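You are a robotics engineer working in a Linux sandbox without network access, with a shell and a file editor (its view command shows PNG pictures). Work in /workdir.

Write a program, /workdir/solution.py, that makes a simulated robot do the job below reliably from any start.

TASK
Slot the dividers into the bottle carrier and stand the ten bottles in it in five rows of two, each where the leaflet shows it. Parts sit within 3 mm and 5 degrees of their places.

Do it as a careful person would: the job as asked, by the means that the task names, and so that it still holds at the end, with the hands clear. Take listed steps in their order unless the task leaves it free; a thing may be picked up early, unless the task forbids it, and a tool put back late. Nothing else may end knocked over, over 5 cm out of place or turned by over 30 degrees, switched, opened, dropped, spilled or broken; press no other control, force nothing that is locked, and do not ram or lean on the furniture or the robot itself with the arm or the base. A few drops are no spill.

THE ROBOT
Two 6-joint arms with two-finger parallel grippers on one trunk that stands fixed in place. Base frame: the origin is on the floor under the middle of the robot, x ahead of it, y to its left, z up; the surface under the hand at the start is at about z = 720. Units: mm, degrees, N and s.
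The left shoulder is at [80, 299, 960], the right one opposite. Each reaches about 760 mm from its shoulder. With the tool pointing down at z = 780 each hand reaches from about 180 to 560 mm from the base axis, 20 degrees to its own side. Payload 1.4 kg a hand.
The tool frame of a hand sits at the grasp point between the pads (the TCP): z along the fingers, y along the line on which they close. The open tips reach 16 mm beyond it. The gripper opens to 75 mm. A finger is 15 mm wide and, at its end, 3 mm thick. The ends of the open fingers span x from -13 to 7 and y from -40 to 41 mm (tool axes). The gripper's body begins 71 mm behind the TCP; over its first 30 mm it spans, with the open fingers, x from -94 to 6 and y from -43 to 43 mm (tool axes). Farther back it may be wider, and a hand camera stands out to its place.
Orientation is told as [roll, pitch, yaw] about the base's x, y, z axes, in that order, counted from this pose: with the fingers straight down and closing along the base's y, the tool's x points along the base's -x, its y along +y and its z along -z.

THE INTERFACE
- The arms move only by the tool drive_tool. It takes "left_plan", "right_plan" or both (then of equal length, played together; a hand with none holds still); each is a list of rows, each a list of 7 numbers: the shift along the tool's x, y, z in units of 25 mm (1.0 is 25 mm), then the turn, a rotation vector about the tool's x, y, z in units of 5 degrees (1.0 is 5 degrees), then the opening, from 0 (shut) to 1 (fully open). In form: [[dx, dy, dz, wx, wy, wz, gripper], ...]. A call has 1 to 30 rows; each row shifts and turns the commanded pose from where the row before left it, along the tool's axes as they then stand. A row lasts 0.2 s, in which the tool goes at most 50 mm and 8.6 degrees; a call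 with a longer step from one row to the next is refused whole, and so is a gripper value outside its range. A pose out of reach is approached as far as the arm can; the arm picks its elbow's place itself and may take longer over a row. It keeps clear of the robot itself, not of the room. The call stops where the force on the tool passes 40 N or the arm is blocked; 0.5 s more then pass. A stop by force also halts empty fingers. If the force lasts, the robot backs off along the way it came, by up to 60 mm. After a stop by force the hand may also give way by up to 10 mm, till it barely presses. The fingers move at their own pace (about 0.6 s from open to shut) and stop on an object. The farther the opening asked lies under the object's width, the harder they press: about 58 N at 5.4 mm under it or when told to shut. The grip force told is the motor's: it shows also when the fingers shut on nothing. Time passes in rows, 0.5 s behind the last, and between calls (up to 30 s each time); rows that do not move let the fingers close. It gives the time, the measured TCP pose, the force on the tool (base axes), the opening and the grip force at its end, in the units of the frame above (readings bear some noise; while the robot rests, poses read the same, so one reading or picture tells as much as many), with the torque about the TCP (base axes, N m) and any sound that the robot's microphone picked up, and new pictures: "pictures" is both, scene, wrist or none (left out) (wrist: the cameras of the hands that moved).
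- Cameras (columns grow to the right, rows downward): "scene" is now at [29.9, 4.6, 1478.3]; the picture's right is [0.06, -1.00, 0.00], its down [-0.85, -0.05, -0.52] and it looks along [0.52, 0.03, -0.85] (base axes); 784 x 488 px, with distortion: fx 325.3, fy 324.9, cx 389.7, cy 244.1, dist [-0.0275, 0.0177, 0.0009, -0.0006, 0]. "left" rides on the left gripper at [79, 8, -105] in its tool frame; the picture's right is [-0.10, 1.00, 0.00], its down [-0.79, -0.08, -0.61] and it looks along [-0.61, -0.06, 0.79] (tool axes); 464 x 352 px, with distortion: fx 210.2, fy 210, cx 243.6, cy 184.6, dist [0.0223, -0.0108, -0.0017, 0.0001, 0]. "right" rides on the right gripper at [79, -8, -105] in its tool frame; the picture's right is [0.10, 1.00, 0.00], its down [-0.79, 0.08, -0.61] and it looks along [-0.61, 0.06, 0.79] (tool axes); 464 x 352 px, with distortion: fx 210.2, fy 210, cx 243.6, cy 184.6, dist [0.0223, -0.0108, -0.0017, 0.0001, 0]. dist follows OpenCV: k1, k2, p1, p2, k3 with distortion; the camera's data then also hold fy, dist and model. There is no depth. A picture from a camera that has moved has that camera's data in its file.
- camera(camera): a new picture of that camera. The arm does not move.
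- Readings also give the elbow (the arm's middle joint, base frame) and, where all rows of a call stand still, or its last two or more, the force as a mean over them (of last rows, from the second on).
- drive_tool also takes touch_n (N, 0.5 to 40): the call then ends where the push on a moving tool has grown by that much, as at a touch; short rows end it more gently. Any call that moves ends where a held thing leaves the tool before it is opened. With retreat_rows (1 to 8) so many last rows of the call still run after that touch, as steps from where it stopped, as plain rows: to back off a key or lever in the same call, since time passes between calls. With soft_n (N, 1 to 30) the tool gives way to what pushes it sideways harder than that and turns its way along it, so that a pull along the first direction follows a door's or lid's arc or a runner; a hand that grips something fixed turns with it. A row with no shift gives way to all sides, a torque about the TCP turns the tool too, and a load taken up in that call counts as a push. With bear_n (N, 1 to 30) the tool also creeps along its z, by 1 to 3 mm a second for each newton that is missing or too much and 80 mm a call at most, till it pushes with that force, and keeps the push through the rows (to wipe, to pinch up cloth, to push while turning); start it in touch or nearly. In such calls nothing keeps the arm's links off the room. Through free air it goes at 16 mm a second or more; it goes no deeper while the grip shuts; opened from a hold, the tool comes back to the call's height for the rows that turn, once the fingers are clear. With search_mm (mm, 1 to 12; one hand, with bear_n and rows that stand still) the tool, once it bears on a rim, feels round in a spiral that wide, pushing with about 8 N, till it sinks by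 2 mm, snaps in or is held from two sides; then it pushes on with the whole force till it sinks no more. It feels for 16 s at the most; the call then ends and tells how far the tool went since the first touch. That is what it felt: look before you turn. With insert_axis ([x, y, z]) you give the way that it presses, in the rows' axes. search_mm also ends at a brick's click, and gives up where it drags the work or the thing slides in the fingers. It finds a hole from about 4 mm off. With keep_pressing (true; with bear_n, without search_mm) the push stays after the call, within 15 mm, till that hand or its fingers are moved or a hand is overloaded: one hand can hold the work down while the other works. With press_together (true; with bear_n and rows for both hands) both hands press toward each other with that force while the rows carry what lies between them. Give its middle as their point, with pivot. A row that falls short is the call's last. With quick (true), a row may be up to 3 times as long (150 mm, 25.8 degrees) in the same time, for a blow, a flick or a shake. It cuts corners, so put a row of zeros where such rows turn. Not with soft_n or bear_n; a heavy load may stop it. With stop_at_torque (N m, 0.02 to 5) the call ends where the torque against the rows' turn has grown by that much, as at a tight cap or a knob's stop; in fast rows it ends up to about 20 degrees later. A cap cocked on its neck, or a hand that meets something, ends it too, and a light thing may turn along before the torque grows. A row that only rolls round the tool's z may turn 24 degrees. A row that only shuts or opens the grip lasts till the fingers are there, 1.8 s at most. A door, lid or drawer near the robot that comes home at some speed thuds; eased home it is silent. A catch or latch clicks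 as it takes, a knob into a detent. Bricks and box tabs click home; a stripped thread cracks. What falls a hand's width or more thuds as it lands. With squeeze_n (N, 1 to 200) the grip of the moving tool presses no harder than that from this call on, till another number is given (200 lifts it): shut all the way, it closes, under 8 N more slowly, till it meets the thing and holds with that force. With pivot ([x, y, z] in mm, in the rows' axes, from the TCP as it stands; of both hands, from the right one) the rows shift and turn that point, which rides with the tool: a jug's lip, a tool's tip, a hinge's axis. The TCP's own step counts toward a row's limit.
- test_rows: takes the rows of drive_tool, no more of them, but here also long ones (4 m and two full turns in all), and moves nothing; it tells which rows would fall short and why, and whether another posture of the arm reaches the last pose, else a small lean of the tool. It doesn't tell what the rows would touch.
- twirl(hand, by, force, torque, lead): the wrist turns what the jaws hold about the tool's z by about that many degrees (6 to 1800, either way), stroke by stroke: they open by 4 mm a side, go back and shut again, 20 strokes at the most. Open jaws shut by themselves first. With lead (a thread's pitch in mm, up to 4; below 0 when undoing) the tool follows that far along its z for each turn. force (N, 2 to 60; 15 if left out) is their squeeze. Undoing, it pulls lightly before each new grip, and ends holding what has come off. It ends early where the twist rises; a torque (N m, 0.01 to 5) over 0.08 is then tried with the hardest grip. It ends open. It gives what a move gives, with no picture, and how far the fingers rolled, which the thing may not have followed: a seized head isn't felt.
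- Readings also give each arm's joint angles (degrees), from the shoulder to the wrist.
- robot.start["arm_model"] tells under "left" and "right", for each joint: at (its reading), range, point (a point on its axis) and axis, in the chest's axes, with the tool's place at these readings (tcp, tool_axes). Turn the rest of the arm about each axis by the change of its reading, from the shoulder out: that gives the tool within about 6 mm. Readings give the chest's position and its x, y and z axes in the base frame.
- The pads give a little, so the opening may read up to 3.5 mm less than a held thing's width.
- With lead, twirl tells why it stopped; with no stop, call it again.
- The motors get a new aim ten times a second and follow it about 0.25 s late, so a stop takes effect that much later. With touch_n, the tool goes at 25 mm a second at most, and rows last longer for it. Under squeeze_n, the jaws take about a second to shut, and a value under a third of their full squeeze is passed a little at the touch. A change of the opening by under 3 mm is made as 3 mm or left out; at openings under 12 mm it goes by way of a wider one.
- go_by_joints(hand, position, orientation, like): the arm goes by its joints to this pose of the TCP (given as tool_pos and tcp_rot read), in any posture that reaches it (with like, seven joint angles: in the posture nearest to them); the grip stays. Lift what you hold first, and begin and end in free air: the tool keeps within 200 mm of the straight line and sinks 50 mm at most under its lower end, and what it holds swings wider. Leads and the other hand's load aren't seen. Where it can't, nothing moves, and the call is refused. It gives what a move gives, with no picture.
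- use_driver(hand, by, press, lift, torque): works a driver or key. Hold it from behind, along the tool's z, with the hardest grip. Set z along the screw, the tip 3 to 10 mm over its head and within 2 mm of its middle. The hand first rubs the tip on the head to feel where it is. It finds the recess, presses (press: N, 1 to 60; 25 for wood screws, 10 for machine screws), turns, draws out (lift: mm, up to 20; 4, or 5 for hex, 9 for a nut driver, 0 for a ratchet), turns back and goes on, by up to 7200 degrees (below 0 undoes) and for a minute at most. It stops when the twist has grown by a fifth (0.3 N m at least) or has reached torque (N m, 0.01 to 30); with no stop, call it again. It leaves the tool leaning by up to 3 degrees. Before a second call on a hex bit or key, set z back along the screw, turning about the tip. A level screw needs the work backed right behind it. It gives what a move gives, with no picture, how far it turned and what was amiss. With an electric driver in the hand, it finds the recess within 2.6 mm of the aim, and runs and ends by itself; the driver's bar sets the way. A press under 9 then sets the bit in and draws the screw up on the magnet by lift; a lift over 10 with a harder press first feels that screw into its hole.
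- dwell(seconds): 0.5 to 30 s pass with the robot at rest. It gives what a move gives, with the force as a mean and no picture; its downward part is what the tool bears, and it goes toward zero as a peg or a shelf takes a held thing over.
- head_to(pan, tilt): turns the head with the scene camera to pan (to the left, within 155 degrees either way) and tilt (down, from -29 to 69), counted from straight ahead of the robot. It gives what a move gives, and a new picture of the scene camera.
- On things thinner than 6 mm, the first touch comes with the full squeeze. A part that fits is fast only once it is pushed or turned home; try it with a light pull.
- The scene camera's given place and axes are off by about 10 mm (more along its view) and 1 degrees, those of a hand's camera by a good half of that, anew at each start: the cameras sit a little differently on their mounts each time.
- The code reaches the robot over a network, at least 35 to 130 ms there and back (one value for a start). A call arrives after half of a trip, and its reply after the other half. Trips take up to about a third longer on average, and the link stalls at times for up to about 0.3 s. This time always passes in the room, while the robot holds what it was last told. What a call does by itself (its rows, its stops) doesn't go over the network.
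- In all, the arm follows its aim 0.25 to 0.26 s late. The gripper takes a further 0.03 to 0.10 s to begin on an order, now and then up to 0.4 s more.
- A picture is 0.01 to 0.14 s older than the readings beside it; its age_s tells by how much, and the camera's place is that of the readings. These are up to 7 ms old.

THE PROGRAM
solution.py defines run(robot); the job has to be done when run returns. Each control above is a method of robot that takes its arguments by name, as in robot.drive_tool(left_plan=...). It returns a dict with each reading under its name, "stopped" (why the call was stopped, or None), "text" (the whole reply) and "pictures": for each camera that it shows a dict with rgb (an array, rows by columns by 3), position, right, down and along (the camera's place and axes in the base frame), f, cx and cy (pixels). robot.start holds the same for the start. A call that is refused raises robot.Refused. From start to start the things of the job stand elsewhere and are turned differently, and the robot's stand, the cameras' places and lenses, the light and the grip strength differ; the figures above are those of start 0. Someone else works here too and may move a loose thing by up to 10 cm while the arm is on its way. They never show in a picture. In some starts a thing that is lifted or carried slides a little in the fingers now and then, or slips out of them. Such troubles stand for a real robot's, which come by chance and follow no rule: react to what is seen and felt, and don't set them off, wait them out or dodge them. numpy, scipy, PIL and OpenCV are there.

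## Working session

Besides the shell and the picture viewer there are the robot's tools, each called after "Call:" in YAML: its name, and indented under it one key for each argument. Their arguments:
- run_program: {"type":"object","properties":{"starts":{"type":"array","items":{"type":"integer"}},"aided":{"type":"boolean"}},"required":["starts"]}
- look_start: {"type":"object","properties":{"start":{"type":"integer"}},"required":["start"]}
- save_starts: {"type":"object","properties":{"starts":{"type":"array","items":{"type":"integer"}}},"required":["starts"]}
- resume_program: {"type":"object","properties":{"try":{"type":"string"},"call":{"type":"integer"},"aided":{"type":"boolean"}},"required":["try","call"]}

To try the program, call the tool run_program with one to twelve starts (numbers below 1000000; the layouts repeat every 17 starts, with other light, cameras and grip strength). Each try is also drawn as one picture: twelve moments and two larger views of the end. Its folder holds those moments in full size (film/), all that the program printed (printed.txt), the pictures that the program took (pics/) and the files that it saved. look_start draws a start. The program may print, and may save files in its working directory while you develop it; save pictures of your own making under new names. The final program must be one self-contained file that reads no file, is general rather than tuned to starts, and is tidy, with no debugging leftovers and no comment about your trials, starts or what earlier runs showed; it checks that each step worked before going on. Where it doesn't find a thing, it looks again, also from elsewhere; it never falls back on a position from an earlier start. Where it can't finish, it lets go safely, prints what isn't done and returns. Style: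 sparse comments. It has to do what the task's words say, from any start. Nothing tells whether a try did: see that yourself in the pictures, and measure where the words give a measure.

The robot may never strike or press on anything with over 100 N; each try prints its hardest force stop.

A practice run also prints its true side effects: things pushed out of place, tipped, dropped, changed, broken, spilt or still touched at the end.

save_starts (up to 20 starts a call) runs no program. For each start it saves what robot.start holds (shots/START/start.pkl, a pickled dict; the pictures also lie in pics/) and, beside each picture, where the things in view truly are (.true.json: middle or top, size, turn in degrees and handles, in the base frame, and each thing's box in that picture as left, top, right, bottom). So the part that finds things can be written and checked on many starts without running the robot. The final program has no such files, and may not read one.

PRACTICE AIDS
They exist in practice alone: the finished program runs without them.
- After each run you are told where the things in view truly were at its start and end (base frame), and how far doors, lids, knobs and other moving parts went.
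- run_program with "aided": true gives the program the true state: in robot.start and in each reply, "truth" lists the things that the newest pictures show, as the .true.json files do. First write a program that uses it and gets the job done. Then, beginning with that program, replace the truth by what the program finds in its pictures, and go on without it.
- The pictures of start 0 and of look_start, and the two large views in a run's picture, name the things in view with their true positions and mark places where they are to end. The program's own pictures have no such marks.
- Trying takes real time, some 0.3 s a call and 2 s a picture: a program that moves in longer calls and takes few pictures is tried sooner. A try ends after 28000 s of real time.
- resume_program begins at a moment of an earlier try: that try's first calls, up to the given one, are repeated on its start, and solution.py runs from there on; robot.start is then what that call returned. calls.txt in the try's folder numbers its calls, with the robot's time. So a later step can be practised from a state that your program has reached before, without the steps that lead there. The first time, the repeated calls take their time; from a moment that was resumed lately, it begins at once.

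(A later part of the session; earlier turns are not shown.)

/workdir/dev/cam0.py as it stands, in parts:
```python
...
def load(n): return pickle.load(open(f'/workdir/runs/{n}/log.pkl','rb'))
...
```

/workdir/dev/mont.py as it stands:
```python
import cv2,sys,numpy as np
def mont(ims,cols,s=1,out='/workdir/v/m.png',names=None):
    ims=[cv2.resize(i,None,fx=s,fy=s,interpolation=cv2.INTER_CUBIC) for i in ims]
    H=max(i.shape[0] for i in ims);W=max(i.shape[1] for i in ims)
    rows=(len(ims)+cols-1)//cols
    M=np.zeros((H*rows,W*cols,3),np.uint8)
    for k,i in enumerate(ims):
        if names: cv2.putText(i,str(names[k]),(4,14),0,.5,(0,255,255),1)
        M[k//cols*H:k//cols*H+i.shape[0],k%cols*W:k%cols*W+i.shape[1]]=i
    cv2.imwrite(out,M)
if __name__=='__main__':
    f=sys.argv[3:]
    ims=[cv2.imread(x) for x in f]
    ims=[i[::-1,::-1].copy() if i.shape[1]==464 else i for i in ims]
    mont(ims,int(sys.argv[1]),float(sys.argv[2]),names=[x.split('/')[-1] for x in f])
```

View /workdir/runs/010_start5/film.png

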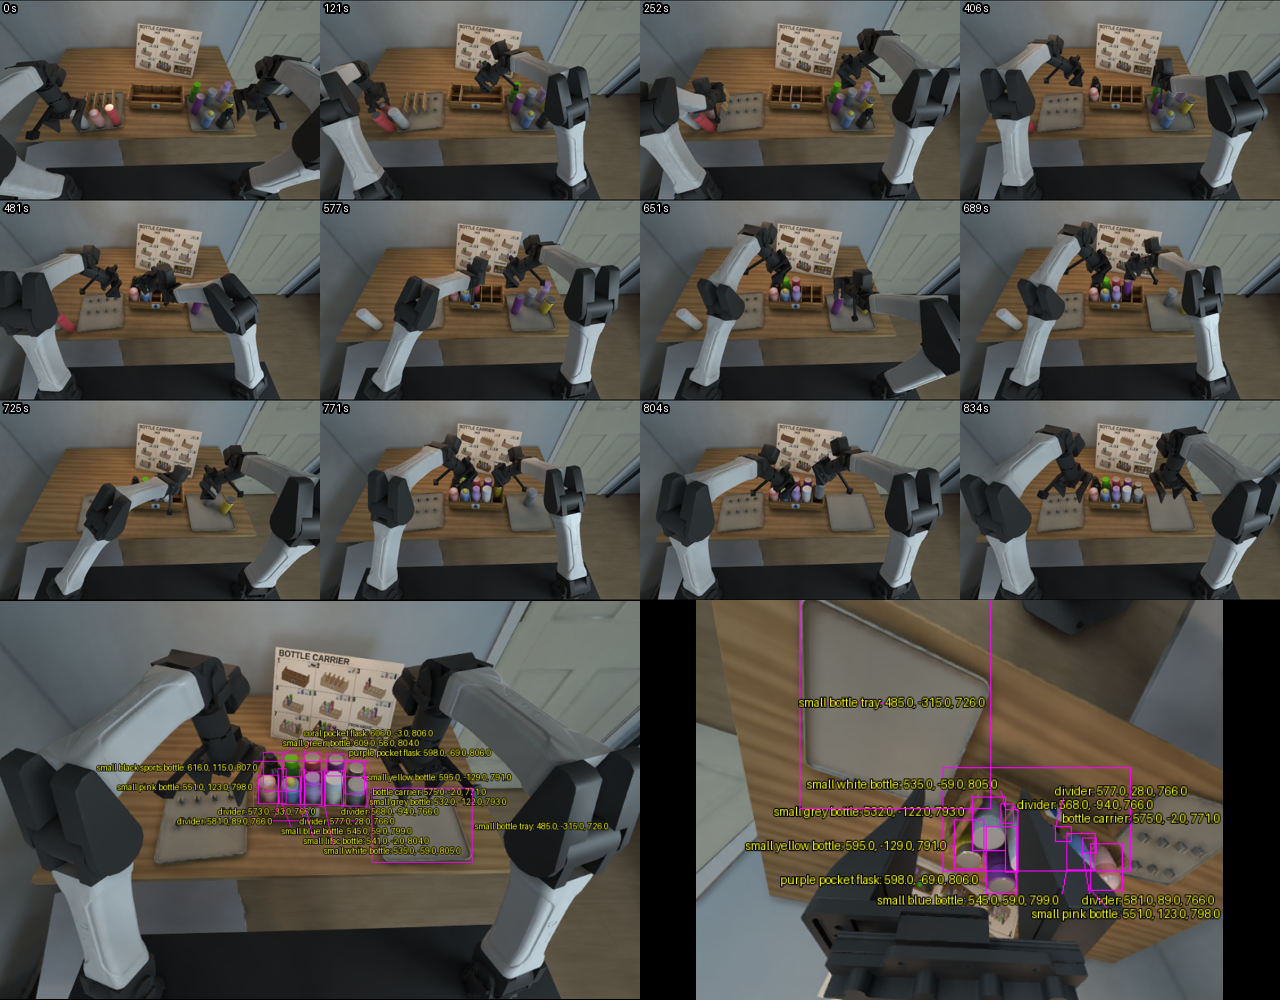

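```bash
cd /workdir && awk '$1>=608 && $1<=696' runs/010_start14/out.txt | grep -v -E "shot|  look" | cut -c1-200
```

```text
608.1    follow left 5 None need [0.32 1.49 0.85 1.87 1.22 1.19] short [-0.18  0.13 -0.36 -0.09  0.22  0.19] way [ 1  1 -1 -1  1  1] err [ 0.9  -2.62  3.54]
608.1 PICK purple [ 454.94 -243.61  723.92] right merit 27.82 at [ -2.95  -0.52 142.  ] tilt 42.0
608.1   travel right room [13.2  16.41] via [487.87 -18.21 909.48] [ 452.56 -244.19  905.52] [ 452.56 -244.19  905.52] lack 0.0 0.6 0.0
611.2    follow right 10 None need [0.52 1.31 0.5  1.14 0.98 0.86] short [-0.14 -0.8  -0.18 -0.64  0.37  0.07] way [-1 -1  1 -1  1  1] err [1.64 0.31 6.06]
611.2    steer [-3.06 -0.33 -8.37 -0.64  1.7   0.07]
614.6    follow right 8 None need [0.76 1.3  0.76 1.54 0.98 0.53] short [ 0.16  0.02  0.13 -0.09  0.28 -0.48] way [ 1  1  1 -1  1 -1] err [ 1.23 -0.57  1.2 ]
614.6    steer [-0.54  1.32  0.09  0.14  0.08 -0.33]
616.5   gripped 46.1 46.79 49.6
618.8    follow right 6 purple need [ 0.    2.14  2.54 -0.66  0.    0.  ] short [ 0.    0.18  0.86 -1.99  0.    0.  ] way [ 0 -1 -1  1  0  0] err [-11.37  -2.93 -11.68]
618.8   hold 0.81 slid [-1.69  0.73  0.62] [ 0.18  0.83 -0.  ] w 46.1
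618.8 STAND purple
618.8   travel right room [15.66 14.9 ] via [ 371.01 -256.27 1000.05] [549.35 -81.96 963.64] [549.35 -81.96 963.64] lack 0.0 0.0 0.0
624.6    follow right 20 purple need [0.68 1.   2.65 0.19 2.26 1.01] short [ 0.08 -0.27  0.97 -1.14  0.93 -0.  ] way [ 1  1 -1  1 -1 -1] err [ -5.24  -5.43 -11.56]
624.6   hold 0.8 slid [-0.36 -0.04 -0.18] [ 0.02 -0.01  0.  ] w 46.1
624.6    steer [16.22 -5.9   8.76 -1.33 -2.69  0.37]
626.7     nudge [ 0.    0.    0.   -2.51 -1.73  0.  ] got [-0.05  0.13  0.5  -1.65 -1.07  0.01] urge [0. 0. 0. 0. 0. 0.]
626.7    steer [ 8.85 -5.28 10.4  -1.25 -1.46 -0.2 ]
628.3     nudge [ 0.   -0.85  0.   -1.23 -0.66  0.  ] got [-0.02 -0.08  0.31 -0.65 -0.1   0.03] urge [0. 0. 0. 0. 0. 0.]
628.3    steer [ 6.57 -3.22 10.2  -0.94 -1.15 -0.2 ]
630.0     nudge [ 0.   -0.9   0.   -0.72 -0.58  0.  ] got [ 0.14 -0.66  1.29 -0.91 -0.5   0.04] urge [ 0.   -0.25  0.    0.   -0.25  0.  ]
630.0    steer [ 4.82 -5.9   9.85 -0.95 -0.63 -0.47]
631.6     nudge [ 0.   -0.81  0.   -0.85  0.    0.  ] got [ 0.03 -0.19  1.04 -0.66 -0.   -0.02] urge [ 0.   -0.25  0.    0.   -0.25  0.  ]
631.6    steer [ 7.   -8.28 15.14 -1.32 -1.16 -0.5 ]
634.9    follow right 10 purple need [ 0.    2.19  0.34  0.86  2.65 -0.52] short [ 0.    0.98 -0.32 -0.74  1.94 -1.33] way [ 0  1  1 -1  1  1] err [-1.93  5.56 10.29]
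634.9   hold 0.77 slid [-16.9   -3.25   0.72] [-1.1   6.59 -0.04] w 45.8
634.9    steer [  9.5   -9.55 -13.18  -2.32  -5.39  -0.14]
636.9     nudge [ 0.    1.95  0.   -2.05 -0.88 -1.93] got [-0.11  2.2   0.2  -1.57 -0.61 -1.82] urge [0. 0. 0. 0. 0. 0.]
636.9    steer [ 2.77 -1.48  6.04 -0.31 -4.2  -1.79]
638.6     nudge [-1.74  0.    0.    0.   -4.71 -3.36] got [-1.87 -0.07  0.21 -0.02 -4.27 -3.19] urge [0. 0. 0. 0. 0. 0.]
638.6    steer [ 2.49  1.59  0.89 -0.54 -1.79 -4.36]
640.3     nudge [ 0.    0.    0.    0.   -0.83 -0.77] got [-0.06  0.05 -0.03  0.24 -0.37 -0.88] urge [0. 0. 0. 0. 0. 0.]
640.3    steer [ 2.11  1.42  1.47 -0.14 -1.74 -5.12]
641.9     nudge [ 0.    0.    0.    0.   -0.7  -0.59] got [ 0.03  0.05 -0.11  0.19 -0.02 -0.33] urge [0. 0. 0. 0. 0. 0.]
641.9    steer [ 1.63  1.28  2.   -0.02 -1.76 -5.43]
643.6     nudge [ 0.    0.    0.    0.   -0.55 -0.4 ] got [ 0.01 -0.02  0.08  0.09 -0.17 -0.34] urge [ 0.    0.    0.    0.   -0.25  0.  ]
643.6    steer [ 1.82  1.27  2.27  0.18 -1.85 -5.69]
645.2     nudge [ 0.    0.    0.    0.   -0.6  -0.48] got [ 0.03 -0.03  0.14  0.4  -0.41 -0.61] urge [ 0.   0.   0.   0.  -0.5  0. ]
645.2    steer [ 2.37 -1.13  2.64  0.1  -1.91 -6.38]
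647.0    land 2.94 left [ 1.18  1.22 -0.71]
650.5    follow right 7 None need [-0.    1.85  2.14  1.99 -0.   -0.  ] short [-0.   -0.11  0.31  0.81 -0.   -0.  ] way [ 0 -1 -1  1  0  0] err [1.49 0.51 0.55]
650.5 STOOD purple [ 0.45 -4.53 -1.21] true [ 0.32 -4.91  0.25] tilt 0 abs [-12.33 -12.74  -0.42]
650.5   travel right room [20.31 60.  ] via [551.55 -80.25 915.37] [ 417.4  -238.59  941.98] [ 417.4  -238.58  941.98] lack 0.0 0.0 0.0
654.3    follow right 9 None need [0.6  1.84 1.21 1.04 0.91 0.97] short [-0.02 -0.09  0.55 -0.29  0.2  -0.04] way [-1 -1  1  1  1 -1] err [1.38 0.41 3.49]
654.3 PICK white [455.18 573.88 719.55] left merit 18.84 at [ -2.6  -1.5 141. ] tilt 42.0
654.3   travel left room [55.34 16.49] via [435.8   61.39 937.11] [453.45 573.03 949.74] [453.45 573.03 899.74] lack 0.0 0.0 0.0
660.3    follow left 24 None need [0.31 1.55 0.95 1.98 0.65 0.86] short [-0.11  0.15  0.02  0.04 -0.41 -0.19] way [-1  1  1 -1  1  1] err [-1.07  1.67  1.27]
660.3    steer [-0.58 -1.45 -1.84  0.23  0.2  -0.54]
663.3    follow left 7 None need [0.55 1.77 1.1  1.99 0.   0.72] short [ 0.09  0.34  0.17  0.05  0.   -0.35] way [ 1  1  1 -1  0 -1] err [0.56 1.6  3.75]
663.3    steer [-1.38  0.41 -3.39 -0.18  0.22  0.38]
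665.2   gripped 46.3 48.24 49.7
667.5    follow left 6 white need [ 0.    2.69  1.27 -1.17  0.   -0.  ] short [ 0.    0.91  0.15 -1.86 -0.   -0.  ] way [ 0 -1 -1  1  0  0] err [ -7.35  -4.34 -12.52]
667.5     locate left 0 0 0.0
667.5     locate left 1.2 0 0.0
667.5   hold 0.8 slid [ 5.56  2.51 -0.7 ] [ 0.42 -0.51 -0.  ] w 46.3
667.5 STAND white
667.5   travel left room [5.55 9.58] via [444.58 568.02 994.24] [ 326.31  -23.55 1078.02] [485.51 -68.88 968.02] lack 0.0 0.0 0.0
678.8    follow left 43 white need [0.55 1.57 2.86 2.31 0.99 1.21] short [0.15 0.06 1.74 0.35 0.13 0.14] way [-1  1 -1 -1 -1 -1] err [ -6.25   2.91 -11.18]
678.8   hold 0.77 slid [-3.29 -1.55  0.55] [-0.2   0.36 -0.  ] w 46.3
678.8    steer [12.92  6.81  1.38  0.77 -2.05 -0.21]
680.8     nudge [ 0.    0.    0.   -2.29 -0.51  0.  ] got [ 0.08 -0.07  0.06 -1.12 -0.26 -0.03] urge [0. 0. 0. 0. 0. 0.]
680.8    steer [ 4.47  3.25  0.42  0.24 -0.91  0.09]
682.5     nudge [ 0.    0.    0.   -0.87  0.    0.  ] got [ 0.04  0.04  0.02 -0.48  0.03 -0.01] urge [0. 0. 0. 0. 0. 0.]
682.5    steer [ 1.48  1.61 -0.25 -0.07 -0.54  0.07]
686.1    follow left 12 white need [0.55 1.42 0.13 1.41 0.66 0.  ] short [ 0.12 -0.11 -0.85 -0.64 -0.23  0.  ] way [-1  1  1 -1 -1  0] err [-2.52 -0.41 -4.97]
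686.1   hold 0.71 slid [-2.96 -1.55  1.16] [-0.07 -0.23  0.  ] w 46.1
686.1    steer [3.31 4.27 3.76 0.48 0.03 0.59]
688.2     nudge [ 0.    0.    0.   -0.77  0.   -0.69] got [ 0.04  0.03 -0.03 -0.17 -0.02 -0.69] urge [0. 0. 0. 0. 0. 0.]
688.2    steer [ 1.49  1.71  3.9  -0.05  0.04  1.04]
689.8     nudge [ 0.   -0.34  0.   -0.34  0.   -0.22] got [ 0.02 -0.02 -0.01 -0.11 -0.05 -0.43] urge [ 0.    0.    0.   -0.25  0.    0.  ]
689.8    steer [ 0.31  0.25  3.7  -0.38  0.17  1.35]
691.7    land 1.28 left [-1.67  0.79 -1.73]
695.0    follow left 6 None need [ 0.    2.15  1.21  0.88  0.   -0.  ] short [-0.    0.36 -0.06  0.19 -0.   -0.  ] way [ 0 -1 -1  1  0  0] err [ 0.08 -0.97 -2.73]
695.0 STOOD white [-1.41  5.33 -1.5 ] true [-2.06  4.78 -0.  ] tilt 0 abs [-11.43 -10.55  -0.82]
695.0   travel left room [14. 60.] via [484.8  -72.17 908.48] [468.78  38.25 984.87] [468.78  38.25 984.87] lack 0.0 0.0 0.0
```

```bash
cd /workdir && cat dev/lib.py dev/ed.py dev/t6.py; python - <<'E'
import pickle
c=pickle.load(open('runs/010_start14/calls.pkl','rb'))
for n,k,r in c[400:406]:
    print(n,{a:(b if not isinstance(b,list) else len(b)) for a,b in k.items()}, list(r.keys()))
    if 'truth' in r and n=='camera': print(r['truth'][:2])
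E
```

```text
import glob,pickle,time,sys,os
os.environ.setdefault('OPENBLAS_NUM_THREADS','1')
for _f in sorted(glob.glob('/workdir/src/[a-y]_*.py')): exec(compile(open(_f).read(),_f,'exec'))
GAMMA=float(os.environ.get('GAMMA',1))
exec(open('/workdir/src/z_dbg.py').read().split('class Spy')[0])
from mont import mont
np.set_printoptions(precision=2,suppress=True,linewidth=170)
def tpose(t): return pose(turn([0,0,t['yaw']+90]),[*t['centre'][:2],t['foot_top_z'][0]])
def overlay(B,v,s=2,things=None,hands=False):
    im=cv2.resize(np.ascontiguousarray(v.rgb[:,:,::-1]),None,fx=s,fy=s,interpolation=cv2.INTER_CUBIC)
    def dot(u,c): cv2.circle(im,tuple(np.int32(((np.clip(u,-999,2999)+.5)*s-.5)*16).tolist()),12,c,-1,cv2.LINE_AA,4)
    for t in things or B.things:
        if not t.known: continue
        uv,n,pol,_=v.trace(*B.outline(t.shape,t.pose,v,B.screens(t,v)))
        if not len(uv): continue
        w=assign(np.zeros(len(uv)),*v.candidates(uv,n,pol,4),.7)[1]
        for u,k in zip(uv,w): dot(u,(0,255,0) if k>.5 else (0,0,255))
    if hands:
        for a in B.arms:
            for u in v.project(apply(a.pose,skin_of(hand_hulls(a.width)[:6 if a.camera is v.camera else None],12))): dot(u,(255,255,0))
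    return im[::-1,::-1].copy() if v.camera.parent else im

import json
def shot(s):
    st=pickle.load(open(f'/workdir/shots/{s}/start.pkl','rb'));T={}
    for f in sorted(glob.glob(f'/workdir/shots/{s}/pics/*true.json'))[::-1]:
        for t in json.load(open(f))['things']: T[t['name'],tuple(t['centre'])]=t
    st['truth']=list(T.values());return st
class F:
    def __init__(s,n):
        import glob; s.f=glob.glob(f'/workdir/src/{n}_*.py')[0]; s.s=open(s.f).read()
    def __enter__(s): return s
    def __exit__(s,e,*a):
        if e is None: open(s.f,'w').write(s.s)
    def r(s,a,b):
        assert a in s.s,('missing',a); s.s=s.s.replace(a,b)
    def cut(s,a,b,new):
        i=s.s.index(a);j=s.s.index(b,i+1) if b else len(s.s);s.s=s.s[:i]+new+s.s[j:]
# re-run the current code on the first calls of a recorded run
import sys,glob,subprocess,shutil
src=open('replay.py').read().replace("f'/workdir/dev/prog/{os.path.basename(D)[:3]}.py'","'/workdir/solution.py'").replace("DBG['out']=io.StringIO()","DBG['out']=None")
src=src.replace("s.i+=1;n,kk,r","\n            if name=='go_by_joints' and C[s.i+1][0]!=name: raise s.Refused('')\n            s.i+=1;n,kk,r")
exec(src)
camera {'camera': 'right'} ['stopped', 'text', 'taken', 'truth', 'pictures']
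[{'name': 'bottle carrier', 'centre': [533.0, -4.0, 771.0], 'size': [320.0, 140.0, 102.0], 'yaw': -92.0, 'tilt': 0, 'foot_top_z': [720.0, 822.0]}, {'name': 'divider', 'centre': [530.0, -96.0, 766.0], 'size': [5.0, 127.0, 72.0], 'yaw': -92.0, 'tilt': 0, 'foot_top_z': [730.0, 802.0]}]
camera {'camera': 'scene'} ['stopped', 'text', 'taken', 'truth', 'pictures']
[{'name': 'bottle carrier', 'centre': [533.0, -4.0, 771.0], 'size': [320.0, 140.0, 102.0], 'yaw': -92.0, 'tilt': 0, 'foot_top_z': [720.0, 822.0]}, {'name': 'divider', 'centre': [530.0, -96.0, 766.0], 'size': [5.0, 127.0, 72.0], 'yaw': -92.0, 'tilt': 0, 'foot_top_z': [730.0, 802.0]}]
drive_tool {'left_plan': 7} ['stopped', 'text', 'time_s', 'left_tool_pos', 'left_tcp_rot', 'left_ft_force', 'left_moment', 'left_gripper_width', 'left_gripper_force', 'left_joint angles', 'left_elbow', 'right_tool_pos', 'right_tcp_rot', 'right_ft_force', 'right_moment', 'right_gripper_width', 'right_gripper_force', 'right_joint angles', 'right_elbow', "left joints allow a turn about the tool's z of", 'chest position', 'chest axes', 'head pan, tilt', 'truth', 'pictures']
drive_tool {'right_plan': 22} ['stopped', 'text', 'time_s', 'left_tool_pos', 'left_tcp_rot', 'left_ft_force', 'left_moment', 'left_gripper_width', 'left_gripper_force', 'left_joint angles', 'left_elbow', 'right_tool_pos', 'right_tcp_rot', 'right_ft_force', 'right_moment', 'right_gripper_width', 'right_gripper_force', 'right_joint angles', 'right_elbow', "right joints allow a turn about the tool's z of", 'chest position', 'chest axes', 'head pan, tilt', 'truth', 'pictures']
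camera {'camera': 'left'} ['stopped', 'text', 'taken', 'truth', 'pictures']
[{'name': 'bottle carrier', 'centre': [533.0, -4.0, 771.0], 'size': [320.0, 140.0, 102.0], 'yaw': -92.0, 'tilt': 0, 'foot_top_z': [720.0, 822.0]}, {'name': 'divider', 'centre': [530.0, -96.0, 766.0], 'size': [5.0, 127.0, 72.0], 'yaw': -92.0, 'tilt': 0, 'foot_top_z': [730.0, 802.0]}]
camera {'camera': 'right'} ['stopped', 'text', 'taken', 'truth', 'pictures']
[{'name': 'bottle carrier', 'centre': [533.0, -4.0, 771.0], 'size': [320.0, 140.0, 102.0], 'yaw': -92.0, 'tilt': 0, 'foot_top_z': [720.0, 822.0]}, {'name': 'divider', 'centre': [530.0, -96.0, 766.0], 'size': [5.0, 127.0, 72.0], 'yaw': -92.0, 'tilt': 0, 'foot_top_z': [730.0, 802.0]}]
```

```bash
cd /workdir && cat > dev/tr.py <<'E'
# true track of a thing in the carrier frame: tr.py RUN name t0 t1
import sys,pickle,glob,numpy as np
np.set_printoptions(precision=1,suppress=True,linewidth=200)
D=glob.glob(f'/workdir/runs/*{sys.argv[1]}')[0];name=sys.argv[2];t0,t1=map(float,sys.argv[3:5])
C=pickle.load(open(D+'/calls.pkl','rb'));t=0;car=None;last=None
L=(("black","pink"),("green","blue"),("coral","lilac"),("purple","white"),("yellow","grey"))
cell={n:np.array([x,122-61*i]) for i,p in enumerate(L) for n,x in zip(p,(32,-32))}.get(name,np.zeros(2))
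for i,(n,k,r) in enumerate(C):
    if isinstance(r,str): continue
    t=r.get('time_s',t)
    for x in r.get('truth',[]):
        if x['name']=='bottle carrier': car=x
    if not t0<=t<=t1: continue
    if n=='drive_tool':
        h='left' if 'left_plan' in k else 'right'
        print('\n%d %.1f'%(i,t),h[0],len(k[h+'_plan']),'tcp',np.array(r[h+'_tool_pos']),'F',np.array(r[h+'_ft_force']),'w',r[h+'_gripper_width'],end=' ');last=None
    if n=='camera':
        for x in r.get('truth',[]):
            if name in x['name'] and 'tray' not in x['name'] and x!=last:
                a=np.radians(car['yaw']+90);R=np.array([[np.cos(a),np.sin(a)],[-np.sin(a),np.cos(a)]])
                print('| true',R@(np.array(x['centre'][:2])-car['centre'][:2])-cell,'foot',x['foot_top_z'][0],'tilt',x['tilt'],end=' ');last=x
print()
E
python dev/tr.py 010_start14 white 676 696; python dev/tr.py 010_start14 purple 615 651;  python dev/tr.py 010_start14 blue 480 504; python dev/tr.py 010_start5 white 725 741
```

```text
597 678.8 l 15 tcp [493.3 -63.  965.7] F [-4.1  2.3 -3.7] w 46.3 | true [-9.2  9.5] foot 814.0 tilt 2 
601 680.8 l 4 tcp [495.5 -66.4 968.3] F [ 1.1 -1.4 -1.3] w 46.3 | true [-5.1  5.7] foot 817.0 tilt 1 
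603 682.5 l 4 tcp [496.7 -67.6 968.7] F [ 2.2 -1.8 -0.7] w 46.3 | true [-3.1  4.7] foot 818.0 tilt 1 
605 686.1 l 14 tcp [496.2 -67.8 883.4] F [-2.9  2.2 -3.6] w 46.1 | true [-5.   3.7] foot 733.0 tilt 1 
609 688.2 l 4 tcp [497.  -68.4 883.7] F [ 0.  -1.1 -1.9] w 46.1 | true [-3.   3.7] foot 733.0 tilt 1 
611 689.8 l 4 tcp [497.5 -68.8 884.2] F [ 0.9 -1.2 -1.7] w 46.1 | true [-2.   3.8] foot 733.0 tilt 1 
613 691.7 l 5 tcp [497.4 -68.4 880.7] F [ 0.4 -0.8 -0.6] w 46.1 
614 692.7 l 1 tcp [497.3 -68.6 880.8] F [ 1.  -0.8  0.2] w 57.1 
615 695.0 l 8 tcp [497.1 -69.4 915.8] F [-1.4  0.5 -0.4] w 57.1 | true [-2.1  4.8] foot 730.0 tilt 0 

545 616.5 r 1 tcp [ 472.2 -229.1  882.3] F [ 0.5 -0.3 -0.4] w 46.1 
546 618.8 r 8 tcp [ 460.4 -232.1  906.1] F [ 1.7  0.5 -2.9] w 46.1 | true [-100.9 -173.5] foot 746.0 tilt 3 
550 624.6 r 22 tcp [557.  -64.6 962.6] F [ 0.7  1.  -2.6] w 46.1 | true [ -8.5 -10.2] foot 806.0 tilt 2 
554 626.7 r 4 tcp [559.7 -61.  962.2] F [ 3.6  0.5 -1.8] w 46.1 | true [-5.7 -5.1] foot 805.0 tilt 1 
556 628.3 r 4 tcp [560.8 -60.5 962.3] F [ 4.5  1.  -1.7] w 46.1 | true [-3.7 -4.1] foot 806.0 tilt 1 
558 630.0 r 4 tcp [558.3 -58.5 962.5] F [ 1.8  0.3 -1.8] w 46.1 | true [-4.8 -2.1] foot 806.0 tilt 1 
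560 631.6 r 4 tcp [557.  -58.7 959. ] F [ 4.3  0.5 -1.8] w 46.1 | true [-7.7 -3.2] foot 801.0 tilt 1 
562 634.9 r 12 tcp [561.6 -50.9 904.8] F [-0.2  1.1 -1.3] w 45.8 | true [-1.9  1. ] foot 748.0 tilt 5 
566 636.9 r 4 tcp [564.4 -50.2 886.8] F [ 2.2  1.1 -2. ] w 45.6 | true [0.1 1.1] foot 729.0 tilt 5 
568 638.6 r 4 tcp [567.2 -57.9 890.8] F [ 0.9  0.  -2.7] w 45.6 | true [ 5.2 -1.7] foot 735.0 tilt 2 
570 640.3 r 4 tcp [566.8 -58.  890.5] F [-0.6  0.5 -1.5] w 45.6 | true [ 4.2 -1.8] foot 734.0 tilt 2 
572 641.9 r 4 tcp [566.7 -57.8 890.4] F [ 1.3  0.7 -2.6] w 45.6 | true [ 4.2 -1.8] foot 734.0 tilt 2 
574 643.6 r 4 tcp [566.  -57.6 890.1] F [-0.4  0.4 -2.2] w 45.6 | true [ 4.2 -1.8] foot 734.0 tilt 2 
576 645.2 r 4 tcp [563.8 -57.1 889.3] F [ 0.5  0.6 -2.9] w 45.6 | true [ 2.2 -1.8] foot 734.0 tilt 2 
578 647.0 r 5 tcp [563.1 -57.3 885.3] F [-0.6  1.1 -1.5] w 45.6 
579 648.0 r 1 tcp [563.2 -57.3 885.4] F [-0.5 -0.3 -0.6] w 56.6 
580 650.5 r 9 tcp [563.9 -57.  929.8] F [1.  0.7 0.4] w 56.6 | true [ 0.3 -4.9] foot 730.0 tilt 0 

422 480.1 r 4 tcp [485.4  64.9 949.8] F [ 0.9  0.5 -1.3] w 45.8 | true [-7.  -5.3] foot 814.0 tilt 1 
424 481.6 r 4 tcp [486.1  65.2 950.7] F [ 0.6 -0.1 -2.4] w 45.8 | true [-6.  -5.3] foot 815.0 tilt 1 
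426 483.2 r 4 tcp [486.   65.4 950.7] F [ 0.5  0.9 -1. ] w 45.8 | true [-6.  -5.3] foot 815.0 tilt 1 
428 486.9 r 14 tcp [488.1  65.2 869.1] F [-0.5  0.2 -1.5] w 45.8 | true [-3.  -3.2] foot 735.0 tilt 0 
432 488.9 r 4 tcp [489.   64.6 864.5] F [ 0.5  0.6 -0.8] w 45.8 | true [-3.  -3.2] foot 730.0 tilt 0 
434 490.6 r 4 tcp [489.2  64.3 864.7] F [ 1.   0.5 -1.1] w 45.8 | true [-3.  -3.2] foot 730.0 tilt 0 
436 492.2 r 4 tcp [489.5  64.1 864.8] F [-0.9  1.  -2.3] w 45.8 | true [-3.  -3.2] foot 730.0 tilt 0 
438 494.0 r 4 tcp [489.3  64.3 864.9] F [ 0.4  0.8 -2.1] w 45.8 | true [-3.  -3.2] foot 730.0 tilt 0 
440 495.7 r 4 tcp [489.6  65.1 866.6] F [ 0.  -0.7 -1.7] w 45.8 | true [-2.  -3.2] foot 732.0 tilt 0 
442 497.3 r 4 tcp [490.4  65.2 868.2] F [ 1.1  0.2 -1.8] w 45.8 | true [-1.1 -2.1] foot 733.0 tilt 1 
444 499.1 r 5 tcp [489.8  64.  864.5] F [-1.   0.8 -0.6] w 45.8 
445 500.1 r 1 tcp [489.8  64.1 864.7] F [-0.4  0.1 -0.2] w 56.9 
446 503.0 r 11 tcp [491.5  65.  932.5] F [-0.2  0.9 -0.7] w 56.9 | true [-3.  -3.2] foot 730.0 tilt 0 

634 725.1 l 13 tcp [530.7 -72.1 900.3] F [ 1.4 -1.9 -2.3] w 45.3 | true [-2.1  4.5] foot 730.0 tilt 2 
638 727.0 l 4 tcp [530.5 -73.1 900.5] F [ 0.6 -1.3 -1.3] w 45.3 | true [-2.1  3.5] foot 730.0 tilt 2 
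640 728.6 l 4 tcp [530.9 -73.5 899.7] F [ 0.1 -0.2 -3. ] w 45.3 | true [-1.   2.6] foot 730.0 tilt 1 
642 730.2 l 4 tcp [530.7 -73.8 899.8] F [ 0.4 -0.8 -2. ] w 45.3 | true [-1.   2.6] foot 730.0 tilt 2 
644 731.8 l 4 tcp [530.6 -73.8 901.7] F [ 1.1 -2.1 -2.1] w 45.3 | true [-1.   2.6] foot 731.0 tilt 2 
646 733.4 l 4 tcp [529.3 -73.7 904.2] F [ 0.4 -0.4 -1.6] w 45.3 | true [-2.   2.5] foot 734.0 tilt 2 
648 735.0 l 4 tcp [529.6 -73.4 903.9] F [ 0.4 -0.8 -1.8] w 45.3 | true [-2.   2.5] foot 734.0 tilt 2 
650 736.8 l 5 tcp [529.7 -72.9 899. ] F [-1.8  0.4 -0.2] w 45.3 
651 737.8 l 1 tcp [529.6 -73.2 899.3] F [ 0.6 -0.3 -0.5] w 56.3 
652 740.2 l 9 tcp [528.3 -71.5 934.5] F [ 2.1 -0.8 -0.1] w 56.3 | true [-3.9  1.3] foot 730.0 tilt 0 
```

```bash
cd /workdir && cat dev/replay.py; grep -E "^(686.1|689.8|695.0) +shot" runs/010_start14/out.txt; python - <<'E'
import pickle
c=pickle.load(open('/workdir/runs/010_start14/calls.pkl','rb'))
for t in c[0][2]['truth']: print(t['name'],t['size'])
E
cat dev/prof.py
```

```text
# replay.py RUN shots(comma) [scale] [cams]: replays a run with its own program and draws the chosen looks
import sys,os,pickle,glob,io
os.environ.setdefault('OPENBLAS_NUM_THREADS','1')
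run_=sys.argv[1];want=[int(x) for x in sys.argv[2].split(',')];sc=float(sys.argv[3]) if len(sys.argv)>3 else 1.3
cams=sys.argv[4] if len(sys.argv)>4 else 'lrs'
D=glob.glob(f'/workdir/runs/*{run_}')[0]
exec(compile(open(f'/workdir/dev/prog/{os.path.basename(D)[:3]}.py').read(),'prog','exec'))
exec('def overlay'+open('/workdir/dev/lib.py').read().split('def overlay')[1].split('import json')[0])
from mont import mont
C=pickle.load(open(D+'/calls.pkl','rb'));F=sorted(glob.glob(D+'/pics/*.png'),key=lambda f:int(os.path.basename(f).split('_')[0]))[3:]
class Rep:
    class Refused(Exception): pass
    def __init__(s):
        s.start=C[0][2];s.i=0;s.p=0
        for p in s.start['pictures'].values(): p['rgb']=cv2.imdecode(p['rgb'],1)
    def __getattr__(s,name):
        def f(**k):
            s.i+=1;n,kk,r=C[s.i];assert n==name,(s.i,n,name)
            if isinstance(r,str): raise s.Refused(r)
            for c,p in r['pictures'].items():
                assert c in F[s.p],(c,F[s.p]);r=dict(r,pictures={c:dict(p,rgb=cv2.imread(F[s.p])[:,:,::-1].copy())});s.p+=1
            return r
        return f
ims=[];nm=[]
class Done(BaseException): pass
def pic(job,n):
    if n in want:
        for v in job.views:
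            k=v.camera.parent.name[0] if v.camera.parent else 's'
            if k not in cams: continue
            im=overlay(job.belief,v,sc*(1 if k!='s' or 'w' in cams else 2.2),things=[type('x',(),dict(known=False))] if 'n' in cams else None)
            if k=='s' and 'w' not in cams:
                h=[a for a in job.arms if a.held];c=v.project(h[0].held.middle if h else job.carrier.middle)*sc*2.2
                im=cv2.getRectSubPix(im,(int(464*sc),int(352*sc)),tuple(c.tolist()))
            ims.append(im);nm.append(f'{n}{k}')
    if n>=max(want):
        globals()['job']=job;raise Done
DBG['pic']=pic;DBG['out']=io.StringIO()
try: _run(Spy(Rep()))
except Done: pass
finally:
    if ims: mont(ims,min(len(ims),max(1,int(1900/max(i.shape[1] for i in ims)))),names=nm)
686.1   shot 182 call 608
689.8   shot 184 call 612
695.0   shot 185 call 618
bottle carrier [320.0, 140.0, 102.0]
divider [5.0, 127.0, 72.0]
divider [5.0, 127.0, 72.0]
divider [5.0, 127.0, 72.0]
divider [5.0, 127.0, 72.0]
small black sports bottle [52.0, 52.0, 155.0]
small pink bottle [52.0, 52.0, 136.0]
small green bottle [51.0, 51.0, 149.0]
small blue bottle [50.0, 50.0, 139.0]
coral pocket flask [47.0, 47.0, 152.0]
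small lilac bottle [51.0, 51.0, 149.0]
purple pocket flask [47.0, 47.0, 152.0]
small white bottle [49.0, 49.0, 150.0]
small yellow bottle [50.0, 50.0, 122.0]
small grey bottle [51.0, 51.0, 126.0]
small bottle tray [250.0, 250.0, 12.0]
from t2 import *
class Cam:
    parent=None
    def __init__(s,T): s.pose=T;s.at=T[:3,3]
OUT=pickle.load(open('views.pkl','rb'));Ls={r:pickle.load(open(f'../runs/{r}/log.pkl','rb')) for r in {o['run'] for o in OUT}}
OUT=[o for o in OUT if o['k']!='scene']
for o in OUT: o['v']=View(Ls[o['run']][o['i']]['pictures'][o['k']],Cam(o['cam']))
B=Belief()
init={'green':[(22,0),(25.5,4),(25.5,28),(22,58),(22,72),(24.7,92),(23,106),(17,122),(19,124),(19,147),(17.5,149)],
'black':[(22,0),(26,4),(26,42),(24.3,48),(24.3,66),(26,72),(26,92),(24,104),(18.5,114),(18.5,136),(11.5,136.5),(11.5,153),(10.1,155)],
'coral':[(20.5,0),(23.5,3),(23.5,120),(23.5,150),(22,152)]}
for grp in(['black'],['pink'],['green','lilac'],['blue'],['coral','purple'],['white'],['yellow'],['grey']):
    P0=np.array(init.get(grp[0],BOTTLES[grp[0]].profile[1:-1]),float);P=P0.copy();n=len(P)
    for it in range(7):
        sh=Bottle([tuple(p) for p in P],(),None);H=np.zeros((2*n,2*n));g=np.zeros(2*n);W=[];R=[]
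        for o in OUT:
            for nm,T,sc in o['th']:
                if nm not in grp or norm(T[:3,3]-o['cam'][:3,3])>450: continue
                v=o['v'];X,t,b=B.outline(sh,T,v,sc,3)
                if len(X)<20: continue
                uv,nn,pol,D=v.trace(X,t,b);m,w,_=assign(np.zeros(len(uv)),*v.candidates(uv,nn,pol,5),max(.7,1.5-.2*it))
                l=apply(inv(T),X);rz=np.c_[norm(l[:,:2],axis=1),l[:,2]];d=np.diff(P,axis=0)
                f=np.clip(((rz[:,None]-P[:-1])*d).sum(2)/(d*d).sum(1),0,1);k=norm(P[:-1]+f[...,None]*d-rz[:,None],axis=2).argmin(1);f=f[np.arange(len(k)),k]
                hat=np.zeros((len(k),n));hat[np.arange(len(k)),k]=1-f;hat[np.arange(len(k)),k+1]=f
                rad=unit(l*[1,1,0])@T[:3,:3].T
                J=np.hstack([hat*(D[:,:3]*rad).sum(1)[:,None],hat*D[:,2:3]]);N=D[:,:3]
                Q=np.diag(w)-(w[:,None]*N)@np.linalg.solve(N.T@(N*w[:,None])+np.eye(3)*8,(w[:,None]*N).T)
                H+=J.T@Q@J;g+=J.T@Q@m;W+=list(w);R+=list(m)
        pr=np.r_[np.ones(n)*1.,np.ones(n)*1.];pr[n]=1e4
        P+=np.linalg.solve(H+np.diag(pr),g-pr*(P-P0).T.ravel()).reshape(2,n).T
        for i in range(1,n): P[i,1]=max(P[i,1],P[i-1,1]+.1)
    W=np.array(W);print(grp,'%.2f %.2f'%(W.mean(),np.sqrt(np.average(np.array(R)**2,weights=W))),[tuple(p) for p in P.round(1).tolist()])
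```

```bash
cd /workdir/dev && time python replay.py 010_start14 182,185 2 lr
```

```text
real	1m7.238s
user	1m6.462s
sys	0m1.039s
```

View /workdir/v/m.png

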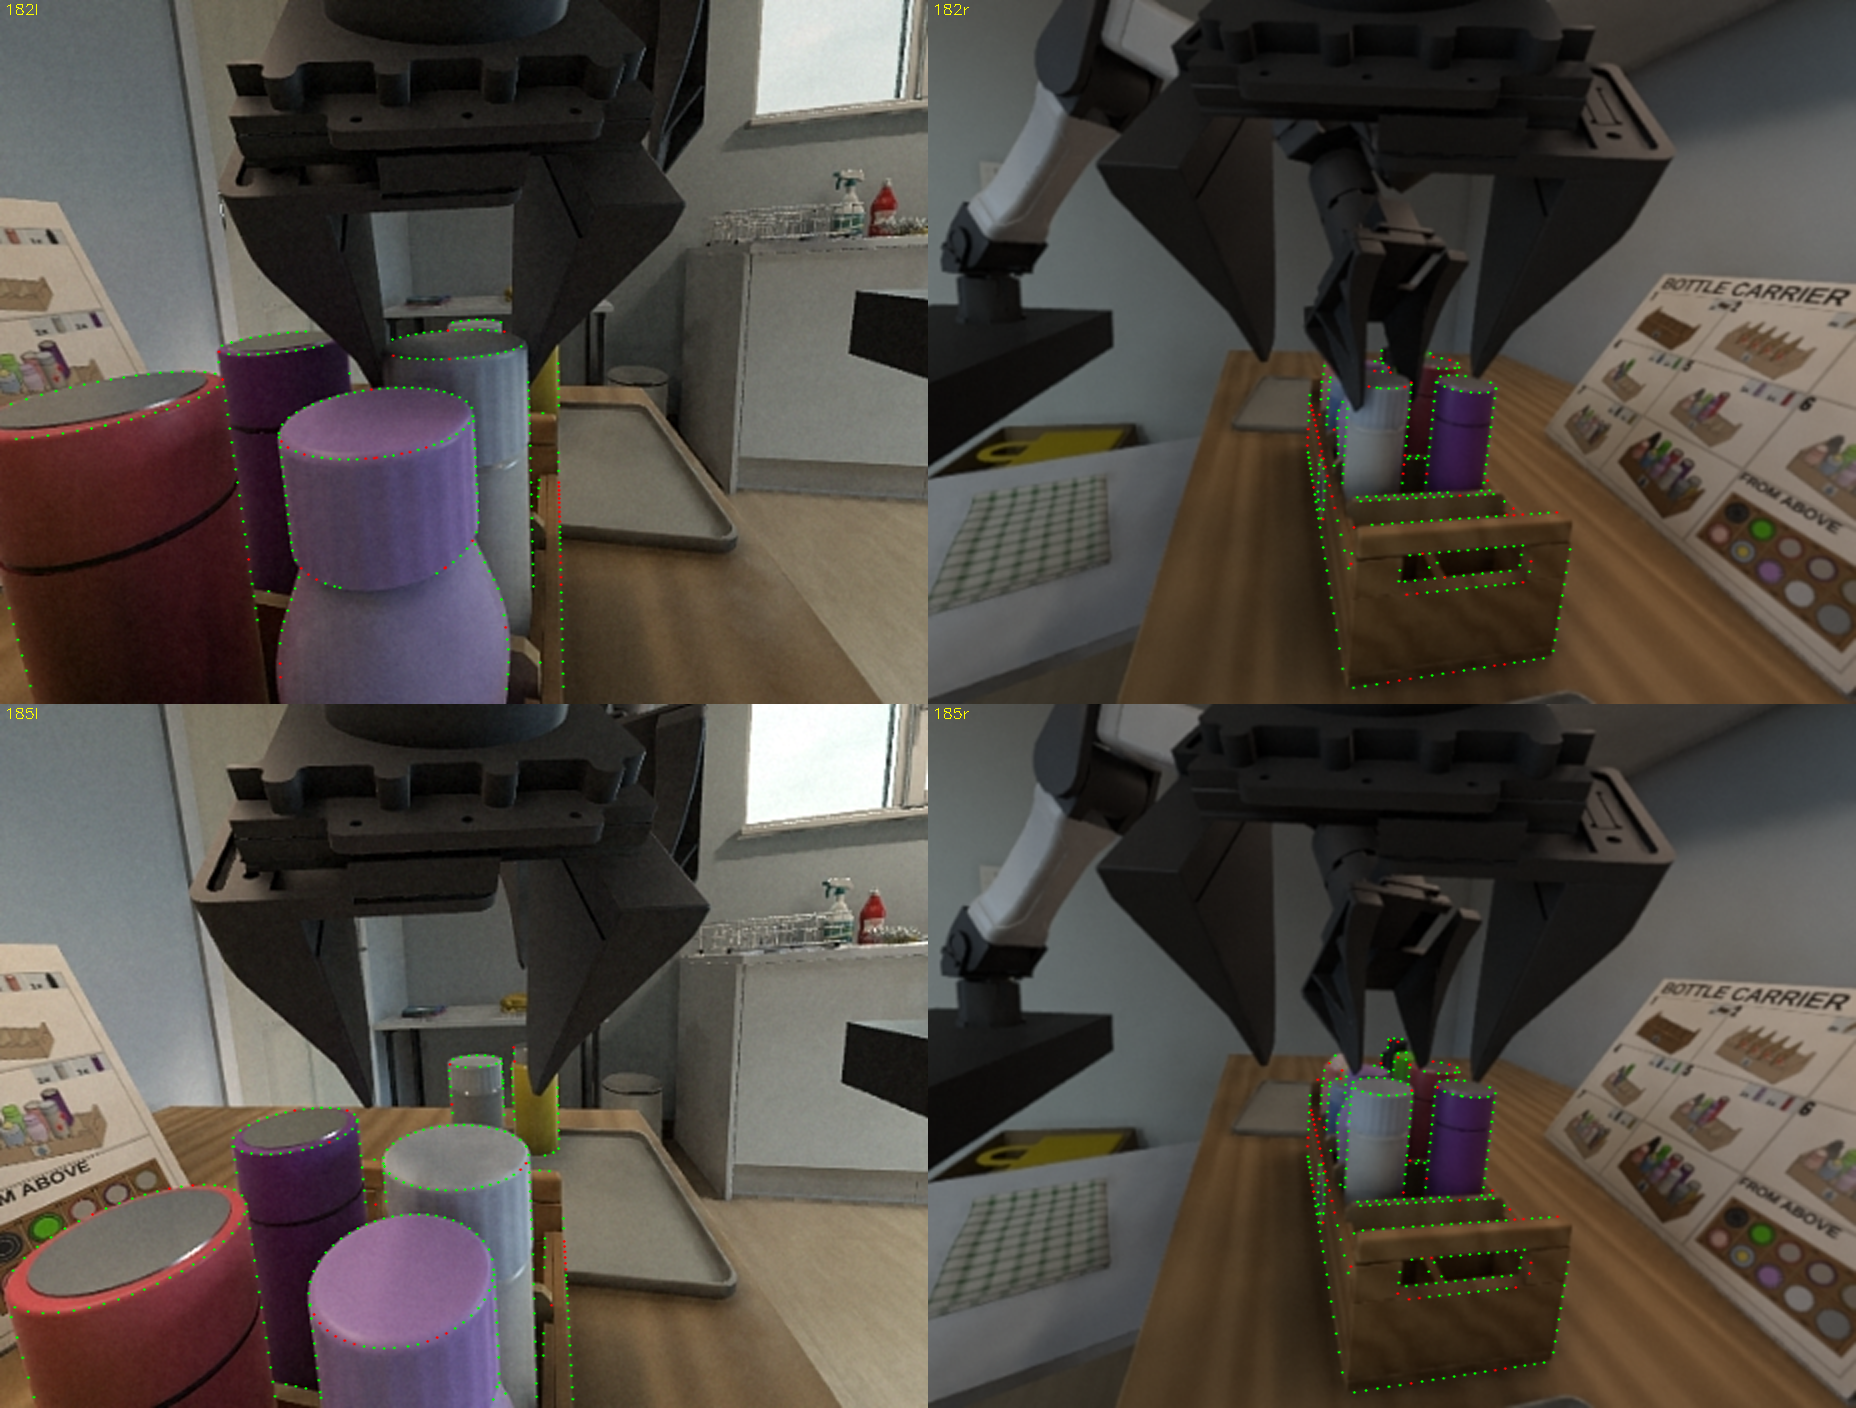

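```bash
cd /workdir && awk '$1>=704 && $1<=727' runs/010_start14/out.txt | grep -v -E "  look" | cut -c1-200; python dev/tr.py 010_start14 yellow 704 732; grep -E "TROUBLE|REPLY|PICK" runs/010_start3/out.txt | cut -c1-150 | tail -12;  grep -E "TROUBLE|REPLY" runs/010_start8/out.txt | cut -c1-150; tail -5 runs/010_start8/out.txt | cut -c1-200
```

```text
704.1    follow right 24 None need [0.36 1.54 0.59 1.72 1.06 0.93] short [-0.26  0.33 -0.21  0.11  0.3   0.12] way [-1  1  1 -1  1  1] err [-1.44 -0.87  0.84]
704.1   shot 186 call 623
704.1    steer [ 2.51 -3.22  1.45 -0.91 -0.44 -0.06]
706.9    follow right 6 None need [-0.    1.43  0.75  1.5   0.88  0.85] short [-0.    0.14  0.   -0.14  0.05 -0.15] way [ 0  1  1 -1  1 -1] err [0.92 0.44 1.29]
706.9   shot 187 call 625
706.9    steer [-0.51 -0.75 -0.22 -0.04  0.06 -0.29]
708.8   gripped 46.3 43.24 49.9
711.1    follow right 6 yellow need [ 0.    2.53  1.93  0.2   0.   -0.  ] short [ 0.    0.61  0.02 -1.06  0.   -0.  ] way [ 0 -1 -1  1  0  0] err [-4.67  1.19 -6.64]
711.1   shot 188 call 630
711.1   hold 0.61 slid [ 1.28 -1.11  0.3 ] [-0.36  0.06  0.  ] w 46.3
711.1 STAND yellow
711.1   travel right room [19.31  4.08] via [ 319.84 -303.52  979.94] [ 545.77 -143.55  940.31] [ 545.78 -143.55  940.31] lack 0.0 0.0 0.0
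720.0    follow right 32 yellow need [0.71 2.   3.08 1.23 1.99 1.13] short [ 0.09  0.68  1.18 -0.03  0.52  0.13] way [ 1  1 -1  1 -1 -1] err [-3.15 -3.12 -1.01]
720.0   shot 189 call 635
720.0   hold 0.66 slid [-0.88  0.09  0.17] [-0.17 -0.06 -0.  ] w 46.3
720.0    steer [11.68 -1.07 -4.65  0.1  -1.22  0.43]
722.1     nudge [ 0.    0.85  0.   -1.36 -2.04  0.  ] got [-0.05  0.74 -0.32 -1.4  -2.15 -0.02] urge [0. 0. 0. 0. 0. 0.]
722.1   shot 190 call 637
722.1    steer [-1.23  1.56 -2.38  0.14  0.94 -0.48]
725.8    follow right 12 yellow need [-1.38  5.81  2.47 -0.9   7.42 -1.77] short [-2.02  4.33  1.73 -2.5   6.59 -2.61] way [ 1  1  1 -1  1  1] err [ 4.48 40.43 59.45]
725.8     locate right 0 129 0.6
725.8   shot 191 call 641
725.8   hold 0.28 slid [ 0.01 -0.   -0.  ] [ 0. -0. -0.] w 41.5
725.8 TROUBLE the yellow is not seen in the hand

620 704.1 r 26 tcp [ 471.8 -406.   888.6] F [-0.8 -0.1 -1. ] w 74.6 | true [ -78.  -280.8] foot 724.0 tilt 0 
624 706.9 r 8 tcp [ 473.5 -409.3  855.8] F [-1.5  0.8 -0.2] w 74.6 | true [ -78.  -280.8] foot 724.0 tilt 0 
626 708.8 r 1 tcp [ 473.4 -410.   855.7] F [-0.2  1.  -0.2] w 46.3 
627 711.1 r 8 tcp [ 468.3 -408.7  884.3] F [ 1.   0.  -2.7] w 46.3 | true [ -85.  -279.1] foot 751.0 tilt 2 
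631 718.6 r 30 tcp [ 550.8 -134.5  950.2] F [-6.  -0.8 -3. ] w 46.3 
632 720.0 r 4 tcp [ 559.3 -126.8  947.7] F [-1.3 -0.5 -1.9] w 46.3 | true [ -3.4 -10.1] foot 821.0 tilt 1 
636 722.1 r 4 tcp [ 563.6 -120.   946.5] F [2.4 0.8 0.3] w 46.1 | true [-0.5 -5. ] foot 818.0 tilt 4 
638 725.8 r 14 tcp [567.3 -78.4 923.3] F [ 0.   3.4 12. ] w 41.5 | true [ 1.6 19.1] foot 796.0 tilt 29 
642 727.5 r 1 tcp [ 566.4 -110.3  884. ] F [-2.6  0.1  0.2] w 52.6 
643 729.7 r 8 tcp [ 566.3 -110.1  927.2] F [ 1.2  0.  -0.2] w 52.6 
245.9 PICK divider [517.88 398.4  722.73] left merit 16.11 at [ 0.  0. 61.] tilt 55.0
286.3 PICK black [ 403.98 -398.72  722.66] right merit 26.05 at [ -2.6  -1.5 131. ] tilt 70.0
342.6 PICK pink [466.77 492.83 719.62] left merit 15.93 at [  0.52  -2.95 112.  ] tilt 56.0
396.9 PICK green [ 573.24 -268.14  722.75] right merit 22.01 at [ -2.95   0.52 141.  ] tilt 56.0
446.4 PICK blue [ 400.92 -309.79  723.27] right merit 11.92 at [ -1.93   2.3  110.  ] tilt 70.0
502.7 PICK coral [385.96 496.85 720.24] left merit 18.52 at [ -2.6  -1.5 142. ] tilt 56.0
550.9 TROUBLE the coral does not go down
585.3 PICK coral [573.91   5.18 746.58] right merit -97.77 at [ -3.   0. 142.] tilt 56.0
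585.3 TROUBLE out of reach
598.8 PICK lilac [ 573.05 -440.58  722.49] right merit 27.67 at [ -2.82   1.03 141.  ] tilt 42.0
628.3 TROUBLE the lilac is not seen in the hand
702.5 PICK lilac [556.68  57.45 799.8 ] right merit 27.68 at [ -1.93   2.3  141.  ] tilt 42.0
569.0 REPLY drive_tool stopped in row 8 (right hand): the held thing left the tool; the commanded pose is now the measured one {'stopped in row 8 (rig
569.8 TROUBLE stopped in row 8 (right hand): the held thing left the tool; the commanded pose is now the measured one
825.1   look carr:58 pink:85 blue:85 lila:77 whit:75 yell:74 grey:67
825.1   shot 229 call 745
825.1    steer [-0.67  1.14 -2.53 -0.13 -0.7  -0.01]
828.7    follow right 12 grey need [0.46 1.2  0.49 1.42 1.47 0.  ] short [ 0.07 -0.34 -0.22 -0.14 -0.01  0.  ] way [-1  1  1 -1 -1  0] err [-1.42  0.23 -4.02]
828.7 END real 1250.06 cpu 82.59
```

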